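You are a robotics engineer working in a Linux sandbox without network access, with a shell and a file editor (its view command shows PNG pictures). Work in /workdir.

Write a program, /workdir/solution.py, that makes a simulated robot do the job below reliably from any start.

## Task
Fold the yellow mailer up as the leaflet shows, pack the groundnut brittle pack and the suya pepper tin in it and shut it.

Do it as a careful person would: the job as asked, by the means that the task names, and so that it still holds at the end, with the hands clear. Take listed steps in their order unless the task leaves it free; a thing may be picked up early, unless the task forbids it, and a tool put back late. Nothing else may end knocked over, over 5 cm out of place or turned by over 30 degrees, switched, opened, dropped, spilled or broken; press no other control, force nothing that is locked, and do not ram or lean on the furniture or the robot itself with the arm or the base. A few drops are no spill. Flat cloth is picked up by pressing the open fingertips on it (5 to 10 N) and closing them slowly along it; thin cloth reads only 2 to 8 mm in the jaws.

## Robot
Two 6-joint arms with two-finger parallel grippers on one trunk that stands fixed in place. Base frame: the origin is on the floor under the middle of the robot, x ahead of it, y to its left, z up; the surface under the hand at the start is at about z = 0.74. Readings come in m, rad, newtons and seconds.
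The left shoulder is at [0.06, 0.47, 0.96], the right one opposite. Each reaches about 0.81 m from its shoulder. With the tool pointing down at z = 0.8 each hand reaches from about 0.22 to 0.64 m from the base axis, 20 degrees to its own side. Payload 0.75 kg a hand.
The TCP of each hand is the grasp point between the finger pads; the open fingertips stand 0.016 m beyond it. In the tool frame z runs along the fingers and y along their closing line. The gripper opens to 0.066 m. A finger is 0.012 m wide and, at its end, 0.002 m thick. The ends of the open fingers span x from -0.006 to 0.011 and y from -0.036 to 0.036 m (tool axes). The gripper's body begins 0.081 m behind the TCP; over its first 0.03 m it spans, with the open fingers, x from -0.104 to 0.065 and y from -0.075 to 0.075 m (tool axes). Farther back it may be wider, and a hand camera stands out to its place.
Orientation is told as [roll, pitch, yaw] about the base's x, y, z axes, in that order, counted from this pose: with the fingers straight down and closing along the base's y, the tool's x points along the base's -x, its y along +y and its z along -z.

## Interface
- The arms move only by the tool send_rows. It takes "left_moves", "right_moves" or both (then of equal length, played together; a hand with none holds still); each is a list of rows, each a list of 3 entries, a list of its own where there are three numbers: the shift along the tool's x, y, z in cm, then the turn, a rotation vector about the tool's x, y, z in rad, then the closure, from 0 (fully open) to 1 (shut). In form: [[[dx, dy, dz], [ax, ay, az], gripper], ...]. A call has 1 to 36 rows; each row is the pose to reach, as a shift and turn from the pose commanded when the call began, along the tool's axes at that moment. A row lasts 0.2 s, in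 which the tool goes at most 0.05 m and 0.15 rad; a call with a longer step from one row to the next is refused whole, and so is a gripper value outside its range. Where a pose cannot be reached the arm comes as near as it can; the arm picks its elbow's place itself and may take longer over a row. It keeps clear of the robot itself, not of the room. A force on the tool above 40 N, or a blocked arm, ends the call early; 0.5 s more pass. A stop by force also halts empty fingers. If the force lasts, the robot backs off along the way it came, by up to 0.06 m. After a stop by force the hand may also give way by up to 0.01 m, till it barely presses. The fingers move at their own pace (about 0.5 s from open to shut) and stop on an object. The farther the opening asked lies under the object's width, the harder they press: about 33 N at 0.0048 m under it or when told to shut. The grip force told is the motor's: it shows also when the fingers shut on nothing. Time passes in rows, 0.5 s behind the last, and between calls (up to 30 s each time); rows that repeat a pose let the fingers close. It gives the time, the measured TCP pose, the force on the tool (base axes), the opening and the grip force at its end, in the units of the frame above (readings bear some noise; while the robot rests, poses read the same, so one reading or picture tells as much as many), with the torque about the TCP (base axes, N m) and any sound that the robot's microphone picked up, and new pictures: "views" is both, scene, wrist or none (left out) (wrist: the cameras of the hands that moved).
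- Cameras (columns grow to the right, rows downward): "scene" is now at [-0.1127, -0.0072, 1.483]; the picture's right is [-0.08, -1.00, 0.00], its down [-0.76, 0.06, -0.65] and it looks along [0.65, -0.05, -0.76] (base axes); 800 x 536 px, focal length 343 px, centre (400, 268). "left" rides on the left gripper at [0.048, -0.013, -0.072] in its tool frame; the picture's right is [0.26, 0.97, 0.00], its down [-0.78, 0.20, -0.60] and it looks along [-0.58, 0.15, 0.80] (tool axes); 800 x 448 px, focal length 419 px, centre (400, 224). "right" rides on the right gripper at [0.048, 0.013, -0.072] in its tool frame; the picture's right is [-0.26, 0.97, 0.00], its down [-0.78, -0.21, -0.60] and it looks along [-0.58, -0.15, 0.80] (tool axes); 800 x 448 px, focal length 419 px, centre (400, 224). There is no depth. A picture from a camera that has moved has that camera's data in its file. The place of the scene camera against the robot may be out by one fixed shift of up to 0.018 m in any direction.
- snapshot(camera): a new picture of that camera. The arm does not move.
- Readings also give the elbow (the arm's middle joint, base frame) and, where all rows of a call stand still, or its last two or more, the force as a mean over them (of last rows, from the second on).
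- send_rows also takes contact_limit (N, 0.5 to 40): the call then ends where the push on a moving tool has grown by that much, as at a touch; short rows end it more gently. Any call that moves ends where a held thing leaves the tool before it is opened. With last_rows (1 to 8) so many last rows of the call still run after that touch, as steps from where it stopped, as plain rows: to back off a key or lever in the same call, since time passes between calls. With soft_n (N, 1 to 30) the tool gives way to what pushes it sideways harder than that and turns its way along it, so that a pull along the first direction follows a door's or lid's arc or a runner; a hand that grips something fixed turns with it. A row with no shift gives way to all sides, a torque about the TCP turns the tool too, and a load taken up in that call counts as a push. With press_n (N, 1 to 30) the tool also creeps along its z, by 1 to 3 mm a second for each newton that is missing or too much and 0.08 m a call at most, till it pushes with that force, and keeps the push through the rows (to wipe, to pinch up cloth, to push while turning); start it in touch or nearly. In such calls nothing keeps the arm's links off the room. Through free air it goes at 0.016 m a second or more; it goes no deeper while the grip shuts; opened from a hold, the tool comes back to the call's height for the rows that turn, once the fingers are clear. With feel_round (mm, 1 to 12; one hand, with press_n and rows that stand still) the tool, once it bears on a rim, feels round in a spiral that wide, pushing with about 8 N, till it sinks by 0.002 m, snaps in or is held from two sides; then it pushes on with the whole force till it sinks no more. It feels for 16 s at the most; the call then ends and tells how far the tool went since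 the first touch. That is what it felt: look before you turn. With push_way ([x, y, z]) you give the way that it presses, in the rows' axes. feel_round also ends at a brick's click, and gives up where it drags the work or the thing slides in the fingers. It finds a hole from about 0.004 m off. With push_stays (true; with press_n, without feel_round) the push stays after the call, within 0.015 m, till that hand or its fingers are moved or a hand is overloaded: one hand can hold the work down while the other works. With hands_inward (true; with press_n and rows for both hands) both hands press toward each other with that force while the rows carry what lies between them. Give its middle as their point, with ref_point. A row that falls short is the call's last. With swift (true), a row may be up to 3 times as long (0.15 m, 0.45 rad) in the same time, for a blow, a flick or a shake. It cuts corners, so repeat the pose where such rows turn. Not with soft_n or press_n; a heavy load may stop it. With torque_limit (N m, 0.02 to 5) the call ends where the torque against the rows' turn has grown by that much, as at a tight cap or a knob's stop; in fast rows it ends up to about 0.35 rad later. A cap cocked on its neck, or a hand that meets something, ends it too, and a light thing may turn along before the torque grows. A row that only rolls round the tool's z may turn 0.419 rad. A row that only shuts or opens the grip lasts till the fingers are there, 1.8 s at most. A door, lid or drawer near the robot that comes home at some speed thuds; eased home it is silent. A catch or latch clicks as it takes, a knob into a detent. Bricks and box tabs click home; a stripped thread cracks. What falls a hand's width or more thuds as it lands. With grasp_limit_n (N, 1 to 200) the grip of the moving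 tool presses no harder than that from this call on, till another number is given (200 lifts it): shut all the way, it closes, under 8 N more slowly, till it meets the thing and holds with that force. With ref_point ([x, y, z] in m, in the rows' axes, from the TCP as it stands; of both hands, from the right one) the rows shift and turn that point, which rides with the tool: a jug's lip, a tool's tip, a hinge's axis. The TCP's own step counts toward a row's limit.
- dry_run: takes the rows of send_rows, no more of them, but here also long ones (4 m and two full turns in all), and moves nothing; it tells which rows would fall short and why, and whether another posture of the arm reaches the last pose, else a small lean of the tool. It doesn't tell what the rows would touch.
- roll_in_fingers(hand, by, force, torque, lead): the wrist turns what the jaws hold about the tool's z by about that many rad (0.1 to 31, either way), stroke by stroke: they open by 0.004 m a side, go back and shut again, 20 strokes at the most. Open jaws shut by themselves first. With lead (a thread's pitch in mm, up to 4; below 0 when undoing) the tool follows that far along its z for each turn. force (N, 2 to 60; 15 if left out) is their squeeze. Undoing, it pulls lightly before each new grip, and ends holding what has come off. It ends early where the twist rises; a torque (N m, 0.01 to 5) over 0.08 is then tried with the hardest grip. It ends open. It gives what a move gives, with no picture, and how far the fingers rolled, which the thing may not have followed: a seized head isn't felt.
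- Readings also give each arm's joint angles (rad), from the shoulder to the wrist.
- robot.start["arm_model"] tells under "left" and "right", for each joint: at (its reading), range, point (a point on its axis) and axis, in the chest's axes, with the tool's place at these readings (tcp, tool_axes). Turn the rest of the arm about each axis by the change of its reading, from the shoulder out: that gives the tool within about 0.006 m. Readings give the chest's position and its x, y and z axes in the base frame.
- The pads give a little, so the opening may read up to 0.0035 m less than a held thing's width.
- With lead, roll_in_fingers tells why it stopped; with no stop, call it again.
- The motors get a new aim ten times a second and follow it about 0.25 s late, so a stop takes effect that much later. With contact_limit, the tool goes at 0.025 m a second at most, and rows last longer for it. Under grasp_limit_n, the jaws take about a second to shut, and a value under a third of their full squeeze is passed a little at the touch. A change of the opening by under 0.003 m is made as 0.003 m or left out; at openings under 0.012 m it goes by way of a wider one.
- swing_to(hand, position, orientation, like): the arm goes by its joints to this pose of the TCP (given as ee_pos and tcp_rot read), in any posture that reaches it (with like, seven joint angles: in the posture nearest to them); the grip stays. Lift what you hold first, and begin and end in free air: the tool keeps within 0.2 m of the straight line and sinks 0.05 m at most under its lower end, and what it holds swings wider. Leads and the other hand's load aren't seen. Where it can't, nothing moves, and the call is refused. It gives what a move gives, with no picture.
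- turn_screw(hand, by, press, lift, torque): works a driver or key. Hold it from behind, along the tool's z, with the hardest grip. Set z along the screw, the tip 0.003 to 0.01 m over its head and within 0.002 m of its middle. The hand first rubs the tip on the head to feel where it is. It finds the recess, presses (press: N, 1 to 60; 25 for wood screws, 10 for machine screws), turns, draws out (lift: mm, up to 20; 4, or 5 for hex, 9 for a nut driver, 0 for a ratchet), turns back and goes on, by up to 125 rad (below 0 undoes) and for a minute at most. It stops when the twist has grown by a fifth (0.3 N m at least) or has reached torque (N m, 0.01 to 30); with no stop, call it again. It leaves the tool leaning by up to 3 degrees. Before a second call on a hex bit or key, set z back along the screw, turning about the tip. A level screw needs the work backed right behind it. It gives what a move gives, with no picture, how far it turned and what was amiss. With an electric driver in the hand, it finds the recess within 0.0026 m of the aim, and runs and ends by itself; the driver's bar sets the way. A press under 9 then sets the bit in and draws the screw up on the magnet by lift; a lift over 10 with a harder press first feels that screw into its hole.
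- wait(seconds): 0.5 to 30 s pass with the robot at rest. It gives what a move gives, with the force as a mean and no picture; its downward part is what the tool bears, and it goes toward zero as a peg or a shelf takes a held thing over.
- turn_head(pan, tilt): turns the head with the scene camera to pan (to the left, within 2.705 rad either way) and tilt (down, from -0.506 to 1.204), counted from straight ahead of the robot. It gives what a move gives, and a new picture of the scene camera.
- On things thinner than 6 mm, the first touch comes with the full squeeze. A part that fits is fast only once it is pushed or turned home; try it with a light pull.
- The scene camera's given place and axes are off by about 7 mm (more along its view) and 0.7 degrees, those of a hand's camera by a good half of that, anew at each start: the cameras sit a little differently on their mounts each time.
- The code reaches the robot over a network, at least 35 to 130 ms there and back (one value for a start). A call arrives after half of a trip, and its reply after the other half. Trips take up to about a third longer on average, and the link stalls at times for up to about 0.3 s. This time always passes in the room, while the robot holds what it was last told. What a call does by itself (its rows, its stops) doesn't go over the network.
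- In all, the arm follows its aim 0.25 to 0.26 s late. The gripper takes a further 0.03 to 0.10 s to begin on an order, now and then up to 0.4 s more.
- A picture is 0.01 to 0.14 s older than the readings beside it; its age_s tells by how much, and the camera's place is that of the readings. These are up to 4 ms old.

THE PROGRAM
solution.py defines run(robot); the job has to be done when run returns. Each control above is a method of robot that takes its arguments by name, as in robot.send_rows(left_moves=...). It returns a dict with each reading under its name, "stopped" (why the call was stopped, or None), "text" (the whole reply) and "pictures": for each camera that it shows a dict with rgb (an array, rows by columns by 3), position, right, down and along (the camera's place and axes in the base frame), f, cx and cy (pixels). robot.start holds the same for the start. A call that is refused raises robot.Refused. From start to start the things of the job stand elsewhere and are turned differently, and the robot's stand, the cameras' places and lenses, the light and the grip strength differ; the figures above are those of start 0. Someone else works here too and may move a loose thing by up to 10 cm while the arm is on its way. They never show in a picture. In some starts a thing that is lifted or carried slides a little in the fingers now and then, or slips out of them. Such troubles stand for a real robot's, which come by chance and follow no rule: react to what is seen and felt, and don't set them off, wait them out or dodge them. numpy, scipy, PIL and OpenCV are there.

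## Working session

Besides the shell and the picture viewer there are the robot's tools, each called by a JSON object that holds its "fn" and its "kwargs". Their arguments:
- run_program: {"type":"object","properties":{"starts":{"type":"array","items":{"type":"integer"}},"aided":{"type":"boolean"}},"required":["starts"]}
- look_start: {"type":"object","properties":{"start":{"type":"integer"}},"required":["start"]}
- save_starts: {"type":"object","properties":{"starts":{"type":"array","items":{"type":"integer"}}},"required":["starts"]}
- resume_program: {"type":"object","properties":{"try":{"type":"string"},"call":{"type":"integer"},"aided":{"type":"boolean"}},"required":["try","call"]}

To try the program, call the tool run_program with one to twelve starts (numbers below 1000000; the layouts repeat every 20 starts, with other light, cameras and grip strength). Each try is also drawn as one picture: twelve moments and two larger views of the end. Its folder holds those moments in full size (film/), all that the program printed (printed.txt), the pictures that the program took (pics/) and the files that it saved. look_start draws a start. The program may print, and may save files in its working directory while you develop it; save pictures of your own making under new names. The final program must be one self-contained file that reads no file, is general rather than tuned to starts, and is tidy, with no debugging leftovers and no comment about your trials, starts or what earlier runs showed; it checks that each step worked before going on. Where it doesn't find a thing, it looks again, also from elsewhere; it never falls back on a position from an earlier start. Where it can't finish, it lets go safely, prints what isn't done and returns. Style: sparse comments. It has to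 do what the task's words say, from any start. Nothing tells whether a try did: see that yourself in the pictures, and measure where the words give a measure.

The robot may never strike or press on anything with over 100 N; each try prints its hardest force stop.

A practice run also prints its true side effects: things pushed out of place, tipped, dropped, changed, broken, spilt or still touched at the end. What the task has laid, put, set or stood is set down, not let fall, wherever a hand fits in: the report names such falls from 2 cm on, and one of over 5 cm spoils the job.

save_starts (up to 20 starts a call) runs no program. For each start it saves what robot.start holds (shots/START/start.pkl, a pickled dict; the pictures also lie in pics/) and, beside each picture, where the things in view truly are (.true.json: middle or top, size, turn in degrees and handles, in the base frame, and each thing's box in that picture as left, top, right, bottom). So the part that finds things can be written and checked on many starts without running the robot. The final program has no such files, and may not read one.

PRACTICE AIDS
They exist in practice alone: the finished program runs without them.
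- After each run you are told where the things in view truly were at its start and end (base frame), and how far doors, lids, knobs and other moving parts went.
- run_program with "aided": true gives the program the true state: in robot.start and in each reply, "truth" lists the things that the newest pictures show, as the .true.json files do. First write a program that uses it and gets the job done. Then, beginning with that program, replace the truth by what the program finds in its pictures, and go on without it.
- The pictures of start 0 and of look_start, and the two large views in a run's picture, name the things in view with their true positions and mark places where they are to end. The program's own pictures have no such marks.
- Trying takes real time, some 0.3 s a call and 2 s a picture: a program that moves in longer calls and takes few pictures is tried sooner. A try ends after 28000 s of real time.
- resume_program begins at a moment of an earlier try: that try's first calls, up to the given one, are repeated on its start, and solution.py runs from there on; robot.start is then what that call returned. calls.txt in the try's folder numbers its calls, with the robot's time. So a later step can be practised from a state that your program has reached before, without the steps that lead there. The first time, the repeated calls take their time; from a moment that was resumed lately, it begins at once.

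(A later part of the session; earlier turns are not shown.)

{"fn": "resume_program", "kwargs": {"try": "runs/037_start12", "call": 84, "aided": true}}

```text
start 12: the program crashed; ended at 253 s after 7 calls; force stops 0; side effects: parcel is still touched; picture: runs/038_start12/film.png
truly, at the start (base frame, m): yellow mailer middle [0.306, 0.016, 0.741], turned -81.0 degrees; groundnut brittle pack middle [0.485, -0.273, 0.749], turned -5.0 degrees; yellow mailer inside top [0.309, 0.016, 0.743], turned -81.0 degrees; suya pepper tin middle [0.513, 0.244, 0.749], turned 33.0 degrees; yellow mailer left back ear middle [0.375, 0.15, 0.741], turned to 0.0 degrees (shut 90.0, open 0.0); yellow mailer left lid wing middle [0.467, 0.155, 0.741], turned to 0.0 degrees (shut 90.0, open 0.0); yellow mailer right outer wall middle [0.327, -0.113, 0.741], turned to -0.0 degrees (shut 90.0, open 0.0); yellow mailer left outer wall middle [0.284, 0.145, 0.741], turned to -0.0 degrees (shut 90.0, open 0.0); yellow mailer right wall top middle [0.333, -0.149, 0.741], turned to 0.0 degrees (shut 90.0, open 0.0); yellow mailer back wall middle [0.396, 0.031, 0.741], turned to -0.0 degrees (shut 90.0, open 0.0); yellow mailer left wall top middle [0.278, 0.18, 0.741], turned to 0.0 degrees (shut 90.0, open 0.0); yellow mailer right inner wall middle [0.339, -0.184, 0.741], turned to 0.0 degrees (shut 90.0, open 0.0); yellow mailer right back ear middle [0.414, -0.089, 0.741], turned to 0.0 degrees (shut 90.0, open 0.0); yellow mailer lid middle [0.485, 0.045, 0.741], turned to -0.0 degrees (shut 90.0, open 0.0); yellow mailer left inner wall middle [0.273, 0.215, 0.741], turned to 0.0 degrees (shut 90.0, open 0.0); yellow mailer right front ear middle [0.236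, -0.119, 0.741], turned to -0.0 degrees (shut 90.0, open 0.0)
truly, at the end (base frame, m): yellow mailer middle [0.362, -0.007, 0.741], turned -92.0 degrees; groundnut brittle pack middle [0.485, -0.273, 0.749], turned -5.0 degrees; yellow mailer inside top [0.366, -0.007, 0.743], turned -92.0 degrees; suya pepper tin middle [0.513, 0.244, 0.749], turned 33.0 degrees; yellow mailer right front ear middle [0.322, -0.1, 0.775], turned to 91.5 degrees (shut 90.0, open 0.0); yellow mailer back wall middle [0.452, -0.01, 0.75], turned to 15.6 degrees (shut 90.0, open 0.0); yellow mailer right outer wall middle [0.357, -0.138, 0.742], turned to 0.0 degrees (shut 90.0, open 0.0); yellow mailer front wall middle [0.299, -0.005, 0.774], turned to 83.6 degrees (shut 90.0, open 0.0); yellow mailer left back ear middle [0.447, 0.086, 0.775], turned to 89.8 degrees (shut 90.0, open 0.0); yellow mailer right wall top middle [0.356, -0.173, 0.742], turned to 0.7 degrees (shut 90.0, open 0.0); yellow mailer left front ear middle [0.329, 0.089, 0.775], turned to 91.8 degrees (shut 90.0, open 0.0); yellow mailer left outer wall middle [0.366, 0.124, 0.742], turned to 0.0 degrees (shut 90.0, open 0.0); yellow mailer left lid wing middle [0.543, 0.098, 0.775], turned to 1.2 degrees (shut 90.0, open 0.0); yellow mailer left wall top middle [0.367, 0.16, 0.742], turned to 0.1 degrees (shut 90.0, open 0.0); yellow mailer right inner wall middle [0.355, -0.209, 0.742], turned to 0.8 degrees (shut 90.0, open 0.0); yellow mailer lid middle [0.539, -0.013, 0.774], turned to -0.1 degrees (shut 90.0, open 0.0)
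truly, parts that move: yellow mailer left back ear turns from 90 (shut) to 0 (open) degrees: 0 at the start, 0 to 170.2 on the way, 89.8 at the end; yellow mailer left lid wing turns from 90 (shut) to 0 (open) degrees: 0 at the start, 0 to 1.2 on the way, 1.2 at the end; yellow mailer right outer wall turns from 90 (shut) to 0 (open) degrees: -0 at the start, -0 to 0.2 on the way, 0 at the end; yellow mailer left outer wall turns from 90 (shut) to 0 (open) degrees: -0 at the start, -0 to 0.2 on the way, 0 at the end; yellow mailer right wall top turns from 90 (shut) to 0 (open) degrees: 0 at the start, 0 to 0.8 on the way, 0.7 at the end; yellow mailer back wall turns from 90 (shut) to 0 (open) degrees: -0 at the start, -0.1 to 48.9 on the way, 15.6 at the end; yellow mailer left wall top turns from 90 (shut) to 0 (open) degrees: 0 at the start, 0 to 0.1 on the way, 0.1 at the end; yellow mailer right inner wall turns from 90 (shut) to 0 (open) degrees: 0 at the start, 0 to 0.9 on the way, 0.8 at the end
Traceback (most recent call last):
  File "solution.py", line 954, in run
    try: _run(robot)
         ~~~~^^^^^^^
  File "solution.py", line 948, in run
    hold_ear(j,L); unpin(j,R); rest(j,R); resync(j); checkpoint(j,'held')
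    ~~~~~~~~^^^^^
  File "solution.py", line 931, in hold_ear
    G(j,'h0',arm,To(at(a0)+60*Z,H(a0),0.6,0*Z),To(at(a0)),step=25,swivel=8)
    ~^^^^^^^^^^^^^^^^^^^^^^^^^^^^^^^^^^^^^^^^^^^^^^^^^^^^^^^^^^^^^^^^^^^^^^
  File "solution.py", line 794, in G
    if not j.go(arm,*w,**k): j.scene(); raise Failed(tag)
           ~~~~^^^^^^^^^^^^
  File "solution.py", line 233, in go
    return self.move({arm: waypoints}, **options)
           ~~~~~~~~~^^^^^^^^^^^^^^^^^^^^^^^^^^^^^
  File "solution.py", line 218, in move
    self.take(self.robot.send_rows(**moves, **options))
              ~~~~~~~~~~~~~~~~~~~~^^^^^^^^^^^^^^^^^^^^
  File "solution.py", line 291, in g
    r=f(**kw); s.n+=1; LOG.n=s.n-1; return r
Refused: row 1 steps farther than a row can; nothing moved
```

```bash
cd /workdir && ./lg "" 260
```

```text
85 h0 |L p(-95 92 38) e(-0 -0 0) F(2 3 3) w26   # M(363 -7 741)y-93 t0 F=84 lfe=92 rfe=92 lbe=90 rbe=91 
86 h1 |L p(-94 93 38) e(1 1 0) F(3 4 6) w2   # M(363 -7 741)y-93 t0 F=84 lfe=92 rfe=92 lbe=88 rbe=91 
87 h2 |L p(-95 51 48) e(-0 -2 -2) F(1 4 -0) w2   # M(362 -7 741)y-92 t0 F=84 B=49 lfe=92 rfe=92 lbe=89 rbe=91 
88 h3 |L p(-95 69 48) e(0 -1 -1) F(-8 -7 1) w2   # M(362 -7 741)y-92 t0 F=84 B=28 lfe=92 rfe=92 lbe=90 rbe=91 
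89 h4 |L p(-95 69 47) e(0 -1 -2) F(2 1 -0) w27   # M(362 -7 741)y-92 t0 F=84 B=16 lfe=92 rfe=92 lbe=90 rbe=91 
90 h5 |L p(-94 71 111) e(1 -1 2) F(-0 1 -4) w27   
Traceback (most recent call last):
  File "solution.py", line 954, in run
    try: _run(robot)
         ~~~~^^^^^^^
  File "solution.py", line 948, in run
    hold_ear(j,L); unpin(j,R); rest(j,R); resync(j); checkpoint(j,'held')
    ~~~~~~~~^^^^^
  File "solution.py", line 931, in hold_ear
    G(j,'h0',arm,To(at(a0)+60*Z,H(a0),0.6,0*Z),To(at(a0)),step=25,swivel=8)
```

```bash
cd /workdir; ls
```

```text
K.pkl
build.py
cal2.py
core1.py
e1.py
e2.py
e3.py
e4.py
exp.py
fing.py
kin.py
lg
lib.py
m1.png
m2.png
mock.py
mont.py
o1.py
old
opt.py
p1.py
pics
rect.py
runs
sh.py
shots
solution.py
src
start0
stiff.py
stiff2.py
t1.py
t2.py
tcal.py
tfit.py
tmpl.pkl
tref.py
```

```bash
cd /workdir; cat src/a_core.py; cat src/dbg.py
```

```text
"""Folds the mailer, packs the tin and the pack, and shuts it. Lengths are in mm, angles in degrees unless said."""
import cv2
import numpy as np
from scipy.ndimage import map_coordinates
from scipy.optimize import least_squares
from scipy.spatial.transform import Rotation

TABLE = 740.0
CARD = 3.0
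JOINTS = [0, 1, 3, 4, 5, 6]
DOWN = np.diag([-1.0, 1.0, -1.0])
X, Y, Z = np.eye(3)


class Failed(Exception):
    pass


def vec(*a):
    return np.array(a, float)


def unit(v):
    return np.asarray(v, float) / np.linalg.norm(v)


def rotm(v):
    return cv2.Rodrigues(np.asarray(v, float))[0]


def rotv(R):
    return Rotation.from_matrix(R).as_rotvec()


def turn(axis, degrees):
    return rotm(np.radians(degrees) * unit(axis))


def sin(degrees):
    return np.sin(np.radians(degrees))


def cos(degrees):
    return np.cos(np.radians(degrees))


def nearest_rotation(M):
    u, _, v = np.linalg.svd(np.array(M, float))
    return u @ v


def axes(z, y):
    """Tool orientation with the fingers along z and their closing line as near to y as that allows."""
    z = unit(z)
    y = unit(y - z * np.dot(y, z))
    return np.column_stack([np.cross(y, z), y, z])


# ---------------------------------------------------------------- arms

TIP = vec(3, 0, 16)
OPEN_WIDTH = 66.0


class Arm:
    """One arm: its kinematics, its calibration and what it was last told."""

    def __init__(self, name, start):
        model = start["arm_model"][name]
        chest = vec(0, 0, start["chest position"][2]) * 1000
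        self.name = name
        self.side = 1 if name == "left" else -1
        self.at = vec(*model["at"])[JOINTS]
        self.limits = np.array(model["range"])[JOINTS]
        self.points = np.array(model["point"])[JOINTS] * 1000 + chest
        self.axes = np.array([unit(a) for a in np.array(model["axis"])[JOINTS]])
        self.tool = vec(*model["tcp"]) * 1000 + chest, nearest_rotation(np.array(model["tool_axes"]).T)
        self.offset = np.zeros(6)
        self.finger = 0
        self.grip = 0.0
        self.lean = np.zeros(6)
        self.read(start)
        self.told, self.q, self.load = self.reading, self.joints, np.zeros(3)
        cam = start["pictures"][name]
        p, R = self.told
        self.mount = (nearest_rotation([cam["right"], cam["down"], cam["along"]]) @ R,
                      R.T @ (vec(*cam["position"]) * 1000 - p))

    def read(self, reply):
        self.joints = vec(*reply[self.name + "_joint angles"])[JOINTS]
        self.reading = (vec(*reply[self.name + "_ee_pos"]) * 1000,
                        Rotation.from_euler("xyz", reply[self.name + "_tcp_rot"]).as_matrix() @ DOWN)
        self.width = reply[self.name + "_gripper_width"] * 1000

    def give_way(self):
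        """After a stop the robot holds the pose that it has got to."""
        self.q, self.lean = self.joints + self.offset, np.zeros(6)
        self.told = self.order(self.q, np.zeros(3))

    def chain(self, q):
        R, t, points, spins = np.eye(3), np.zeros(3), [], []
        for axis, point, angle in zip(self.axes, self.points, q - self.at):
            points.append(R @ point + t)
            spins.append(R @ axis)
            Q = rotm(axis * angle)
            R, t = R @ Q, R @ (point - Q @ point) + t
        return R @ self.tool[0] + t, R @ self.tool[1], np.array(points), np.array(spins)

    def solve(self, p, R, q):
        q = np.array(q, float)
        for _ in range(40):
            p1, R1, points, spins = self.chain(q)
            miss = np.r_[p - p1, 200 * rotv(R @ R1.T)]
            if np.abs(miss).max() < 0.02:
                break
            J = np.r_[np.cross(spins, p1 - points).T, 200 * spins.T]
            step = np.linalg.solve(J.T @ J + np.eye(6), J.T @ miss)
            q += step * min(1, 0.4 / np.abs(step).max())
        return q

    def tip(self, grip=None):
        """The working point in the tool's frame: the tip of one finger, or the middle between both."""
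        return TIP + self.finger * (1 - (self.grip if grip is None else grip)) * OPEN_WIDTH / 2 * Y

    def pose(self, q=None):
        """Where the working point and the tool are at these true joint angles (as measured, if left out)."""
        p, R = self.chain(self.joints + self.offset if q is None else q)[:2]
        return p + R @ self.tip(), R

    @property
    def aim(self):
        return self.pose(self.q)

    def camera(self, joints):
        p, R = self.chain(joints + self.offset)[:2]
        return self.mount[0] @ R.T, p + R @ self.mount[1]

    def order(self, q, load):
        """The pose to command so that the soft joints come to q and press with the given force."""
        p, R, points, spins = self.chain(q)
        lever = lambda j, c: np.cross(spins[j], c - points[j])[2] / 1000
        play = vec(.002, .003 + .025 * abs(lever(1, points[4])), .008, .003, .0035, .003)
        sag = -vec(0, .042 * lever(1, points[4]), .033 * lever(2, points[4]), .05 * lever(3, p), .012 * lever(4, p), 0)
        self.lean = np.clip(self.lean + (q - self.q) / (0.25 * play), -1, 1)
        self.q, self.load = q, load
        torque = np.cross(spins, p + R @ TIP - points) @ load / 1000
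        return self.chain(q - self.offset + play * self.lean - sag + torque / STIFFNESS)[:2]


STIFFNESS = vec(80, 280, 350, 55, 80, 14)


class To:
    """A waypoint; what is left out stays as it was."""

    def __init__(self, p=None, R=None, grip=None, load=None):
        self.values = p, R, grip, load


class Rig:
    """Both arms and the calls that move them."""

    def __init__(self, robot):
        self.robot = robot
        self.left, self.right = self.arms = Arm("left", robot.start), Arm("right", robot.start)
        self.reply = robot.start

    def take(self, reply):
        self.reply = reply
        for arm in self.arms:
            arm.read(reply)
        return reply

    def swing(self, arm, p, R):
        q = arm.solve(p - R @ arm.tip(), R, arm.q)
        told = arm.chain(q - arm.offset)[:2]
        self.take(self.robot.swing_to(hand=arm.name, position=(told[0] / 1000).tolist(),
                                      orientation=Rotation.from_matrix(told[1] @ DOWN).as_euler("xyz").tolist()))
        arm.told, arm.q, arm.lean = told, q, np.zeros(6)
        LOG.note(self, "swing", [arm])  #DBG

    def move(self, paths, step=25.0, swivel=6.5, rest=0, views="none", **options):
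        """Leads the arms together through their waypoints. Tells whether they got through without a stop."""
        rows = {arm: [] for arm in paths}
        now = {arm: (*arm.aim, arm.grip, arm.load) for arm in paths}
        for i in range(max(map(len, paths.values()))):
            goal = {arm: tuple(old if new is None else new for old, new in zip(now[arm], path[i].values))
                    if i < len(path) else now[arm] for arm, path in paths.items()}
            spin = {arm: rotv(goal[arm][1] @ now[arm][1].T) for arm in paths}
            count = 1
            for arm in paths:
                angle = np.linalg.norm(spin[arm])
                way = np.linalg.norm(goal[arm][0] - now[arm][0]) + angle * np.linalg.norm(arm.tip())
                way += abs(goal[arm][2] - now[arm][2]) * 25
                way += np.linalg.norm(goal[arm][3] - now[arm][3]) * 2
                count = max(count, int(np.ceil(max(way / step, np.degrees(angle) / swivel) - 1e-3)))
            for arm in paths:
                for f in np.arange(1, count + 1) / count:
                    p, grip, load = (now[arm][k] + f * (goal[arm][k] - now[arm][k]) for k in (0, 2, 3))
                    R = rotm(spin[arm] * f) @ now[arm][1]
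                    q = arm.solve(p - R @ arm.tip(grip), R, arm.q)
                    LOG.reach(arm, q, p - R @ arm.tip(grip), R, grip)  #DBG
                    rows[arm].append((*arm.order(q, load), float(np.clip(grip, 0, 1))))
            now = goal
        total = 0
        for arm in paths:
            rows[arm] += rows[arm][-1:] * rest
            total = len(rows[arm])
        for first in range(0, total, 36):
            moves = {}
            for arm in paths:
                p0, R0 = arm.told
                moves[arm.name + "_moves"] = [[(R0.T @ (p - p0) / 10).tolist(), rotv(R0.T @ R).tolist(), grip]
                                              for p, R, grip in rows[arm][first:first + 36]]
                *arm.told, arm.grip = rows[arm][first:first + 36][-1]
            if first + 36 >= total and views != "none":
                options["views"] = views
            self.take(self.robot.send_rows(**moves, **options))
            if self.reply["stopped"]:
                for arm in self.arms:
                    arm.give_way()
                LOG.note(self, "move", list(paths))  #DBG
                return False
            LOG.note(self, "move", list(paths))  #DBG
            short = [arm for arm in paths if arm.name + " hand out of reach" in self.reply["text"]]
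            if short:
                for arm in short:
                    arm.give_way()
                return False
        return True

    def go(self, arm, *waypoints, **options):
        return self.move({arm: waypoints}, **options)


import pickle, base64
SHORT={'front wall':'F','back wall':'B','lid':'lid','tuck flap':'tuck','left front ear':'lfe','right front ear':'rfe','left back ear':'lbe','right back ear':'rbe','left outer wall':'lo','left wall top':'lt','left inner wall':'li','right outer wall':'ro','right wall top':'rt','right inner wall':'ri','left lid wing':'lw','right lid wing':'rw'}
class Log:
    def __init__(s): s.f=None; s.place=None; s.n=0; s.tag=''; s.T={}; s.last=''; s.warn=set(); s.A=None; s.H={}; s.gap={}; s.lim=8
    def __call__(s,*a):
        if s.f is None: s.f=open('log.txt','w')
        print(*a,file=s.f); s.f.flush()
    def truth(s,r):
        for t in r.get('truth',[]) or []: s.T[t['name']]=t
        T=s.T; o=''
        if 'yellow mailer' in T:
            m=T['yellow mailer']; o+='M(%d %d %d)y%d t%d '%(*[round(v*1000) for v in m['centre']],m['yaw'],m['tilt'])
        for k,v in SHORT.items():
            if 'yellow mailer '+k in T and abs(T["yellow mailer "+k]["now"])>1.5: o+='%s=%.0f '%(v,T['yellow mailer '+k]['now'])
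        if o==s.last: return ''
        s.last=o; return '# '+o
    def angles(s): return s.A if s.A is not None else {k[14:]:v['now'] for k,v in s.T.items() if 'now' in v}
    def clear(s,arm,p,R,grip):
        H={k:s.place.local(v@R.T+p) for k,v in hand_points(arm.side,grip).items()}; s.H[arm.name]=H
        for k,v in gaps(H,s.angles()).items(): s.gap[arm.name[0]+':'+k]=min(v,s.gap.get(arm.name[0]+':'+k,99))
        if len(s.H)==2:
            from scipy.spatial import cKDTree
            a,b=[np.vstack(list(h.values()))[::3] for h in s.H.values()]; s.gap['hands']=min(s.gap.get('hands',99),cKDTree(a).query(b,distance_upper_bound=60)[0].min()-15)
    def reach(s,arm,q,p,R,grip=1.):
        s.grip=grip
        e=np.linalg.norm(arm.chain(q)[0]-p)
        if e>1 or (q<arm.limits[:,0]+.03).any() or (q>arm.limits[:,1]-.05).any() or q[2]<0.3: s.warn.add('REACH %s %.0f %s'%(arm.name,e,np.round(q,1)))
        P=GB@R.T+p
        d=np.hypot(np.maximum(P[:,0]-172,0),np.maximum(P[:,2]-833,0)).min()
        if d<14: s.warn.add('DECK %s %.0f'%(arm.name,d))
        if s.place is not None: s.clear(arm,p,R,s.grip)
        if P[:,2].min()<746: s.warn.add('TABLE %s %.0f'%(arm.name,P[:,2].min()-740))
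    def note(s,rig,tag,arms):
        s.n+=1; r=rig.reply; f=lambda v:' '.join('%.0f'%x for x in v)
        t='%d %s '%(s.n,s.tag or tag); s.tag=''
        B=s.place.R if s.place else np.eye(3); c=s.place.origin if s.place else 0
        for a in arms:
            p=a.pose()[0]; t+='|%s p(%s) e(%s) F(%s) w%.0f '%(a.name[0].upper(),f((p-c)@B),f((p-a.aim[0])@B),f(vec(*r[a.name+'_wrist_force'])@B),a.width)
        if r.get('stopped'): t+='STOP '+str(r['stopped'])[:200]
        ex=[l for l in r['text'].split('\n') if not l.startswith(('left_','right_','clock','chest','head','left joints','right joints','stop'))]
        t+=' '.join('%s=%.0f'%(k,v) for k,v in s.gap.items() if v<(2 if 'fing' in k else s.lim)); s.gap={}
        if s.warn: t+=' '+' '.join({w[:4]:w for w in sorted(s.warn,reverse=True)}.values()); s.warn=set()
        s(t,' '.join(ex)[:200],s.truth(r))
    def true_place(s):
        m=s.T['yellow mailer']; return Place(m['centre'][0]*1000,m['centre'][1]*1000,m['yaw'])
LOG=Log()
GB=np.array([(x,y,z) for xs,ys,zs in (((-24,24),(-75,75),(-81,-112)),((41,63),(-25,25),(-69,-91)),((-104,-60),(-25,25),(-105,-160))) for x in xs for y in ys for z in zs],float)
np.set_printoptions(precision=2,suppress=True,linewidth=200)


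class Counted:
    def __init__(s,robot,n=0): s._r=robot; s.n=n; s.start=robot.start; s.Refused=robot.Refused
    def __getattr__(s,k):
        f=getattr(s._r,k)
        def g(**kw):
            r=f(**kw); s.n+=1; LOG.n=s.n-1; return r
        return g
def checkpoint(job,name):
    st={k:v for k,v in job.__dict__.items() if k not in('robot','reply')}
    pickle.dump((job.robot.n,st,LOG.T),open('state_%s.pkl'%name,'wb')); LOG('== checkpoint',name,'call',job.robot.n,'t',job.reply['clock'])
def restore(cls,robot,blob):
    n,st,T=pickle.loads(base64.b64decode(blob)); job=cls.__new__(cls); job.__dict__.update(st); job.robot=Counted(robot,n); job.reply=robot.start; LOG.T=T; LOG.place=job.box
    return job
import sys,types
def _reg():
    m=types.ModuleType('sol'); sys.modules['sol']=m
    for k,v in list(globals().items()):
        if isinstance(v,type) and k in ('Arm','Place','View','Job','Rig','Mailer','Good'): v.__module__='sol'; setattr(m,k,v)



def _box(x,y,z,st=9):
    g=[np.linspace(a,b,max(2,int(abs(b-a)/st)+1)) for a,b in (x,y,z)]
    P=np.stack(np.meshgrid(*g),-1).reshape(-1,3)
    return P[sum((P[:,i]==g[i][0])|(P[:,i]==g[i][-1]) for i in range(3))>0]
_HP={}
def hand_points(side,grip):
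    k=(side,round(grip,1))
    if k not in _HP:
        F=[]
        for z in np.arange(6,-81,-6.):
            f=min(1,(16-z)/65); P=_box((-2-22*f,8+18*f),(6*f,2.2+26*f),(z,z),6)+[0,33*(1-k[1]),0]; F+=[P,P*[1,-1,1]]
        _HP[k]={'fing':np.vstack(F),'rail':_box((-24,24),(-75,75),(-112,-81)),'cam':_box((24,63),(-14*side-11,-14*side+11),(-91,-69)),
                'hous':np.r_[_box((-104,-60),(-25,25),(-160,-105)),_box((-60,-24),(-15,15),(-150,-115))],'wrist':_box((-28,28),(-30,30),(-215,-112),14)}
    return _HP[k]
_SD={}
def gaps(H,angles):
    if not _SD:
        for n,pn in PANELS.items():
            m=np.zeros((700,700),np.uint8); cv2.fillPoly(m,[np.int32(np.round(np.array(pn[3])+[350,250]))],1); _SD[n]=cv2.distanceTransform(1-m,cv2.DIST_L2,5)
    out={}
    for n,(R,t) in fold(angles).items():
        for k,P in H.items():
            Q=(P-t)@R; ij=np.clip(np.int32(Q[:,:2]+[350.5,250.5]),0,699)
            d=np.hypot(_SD[n][ij[:,1],ij[:,0]],np.maximum(abs(Q[:,2]-1.5)-1.5,0)).min()
            if k!='fing' or d<2 and LOG.A is not None: out[k+'/'+SHORT.get(n,n)]=d
    return out
```

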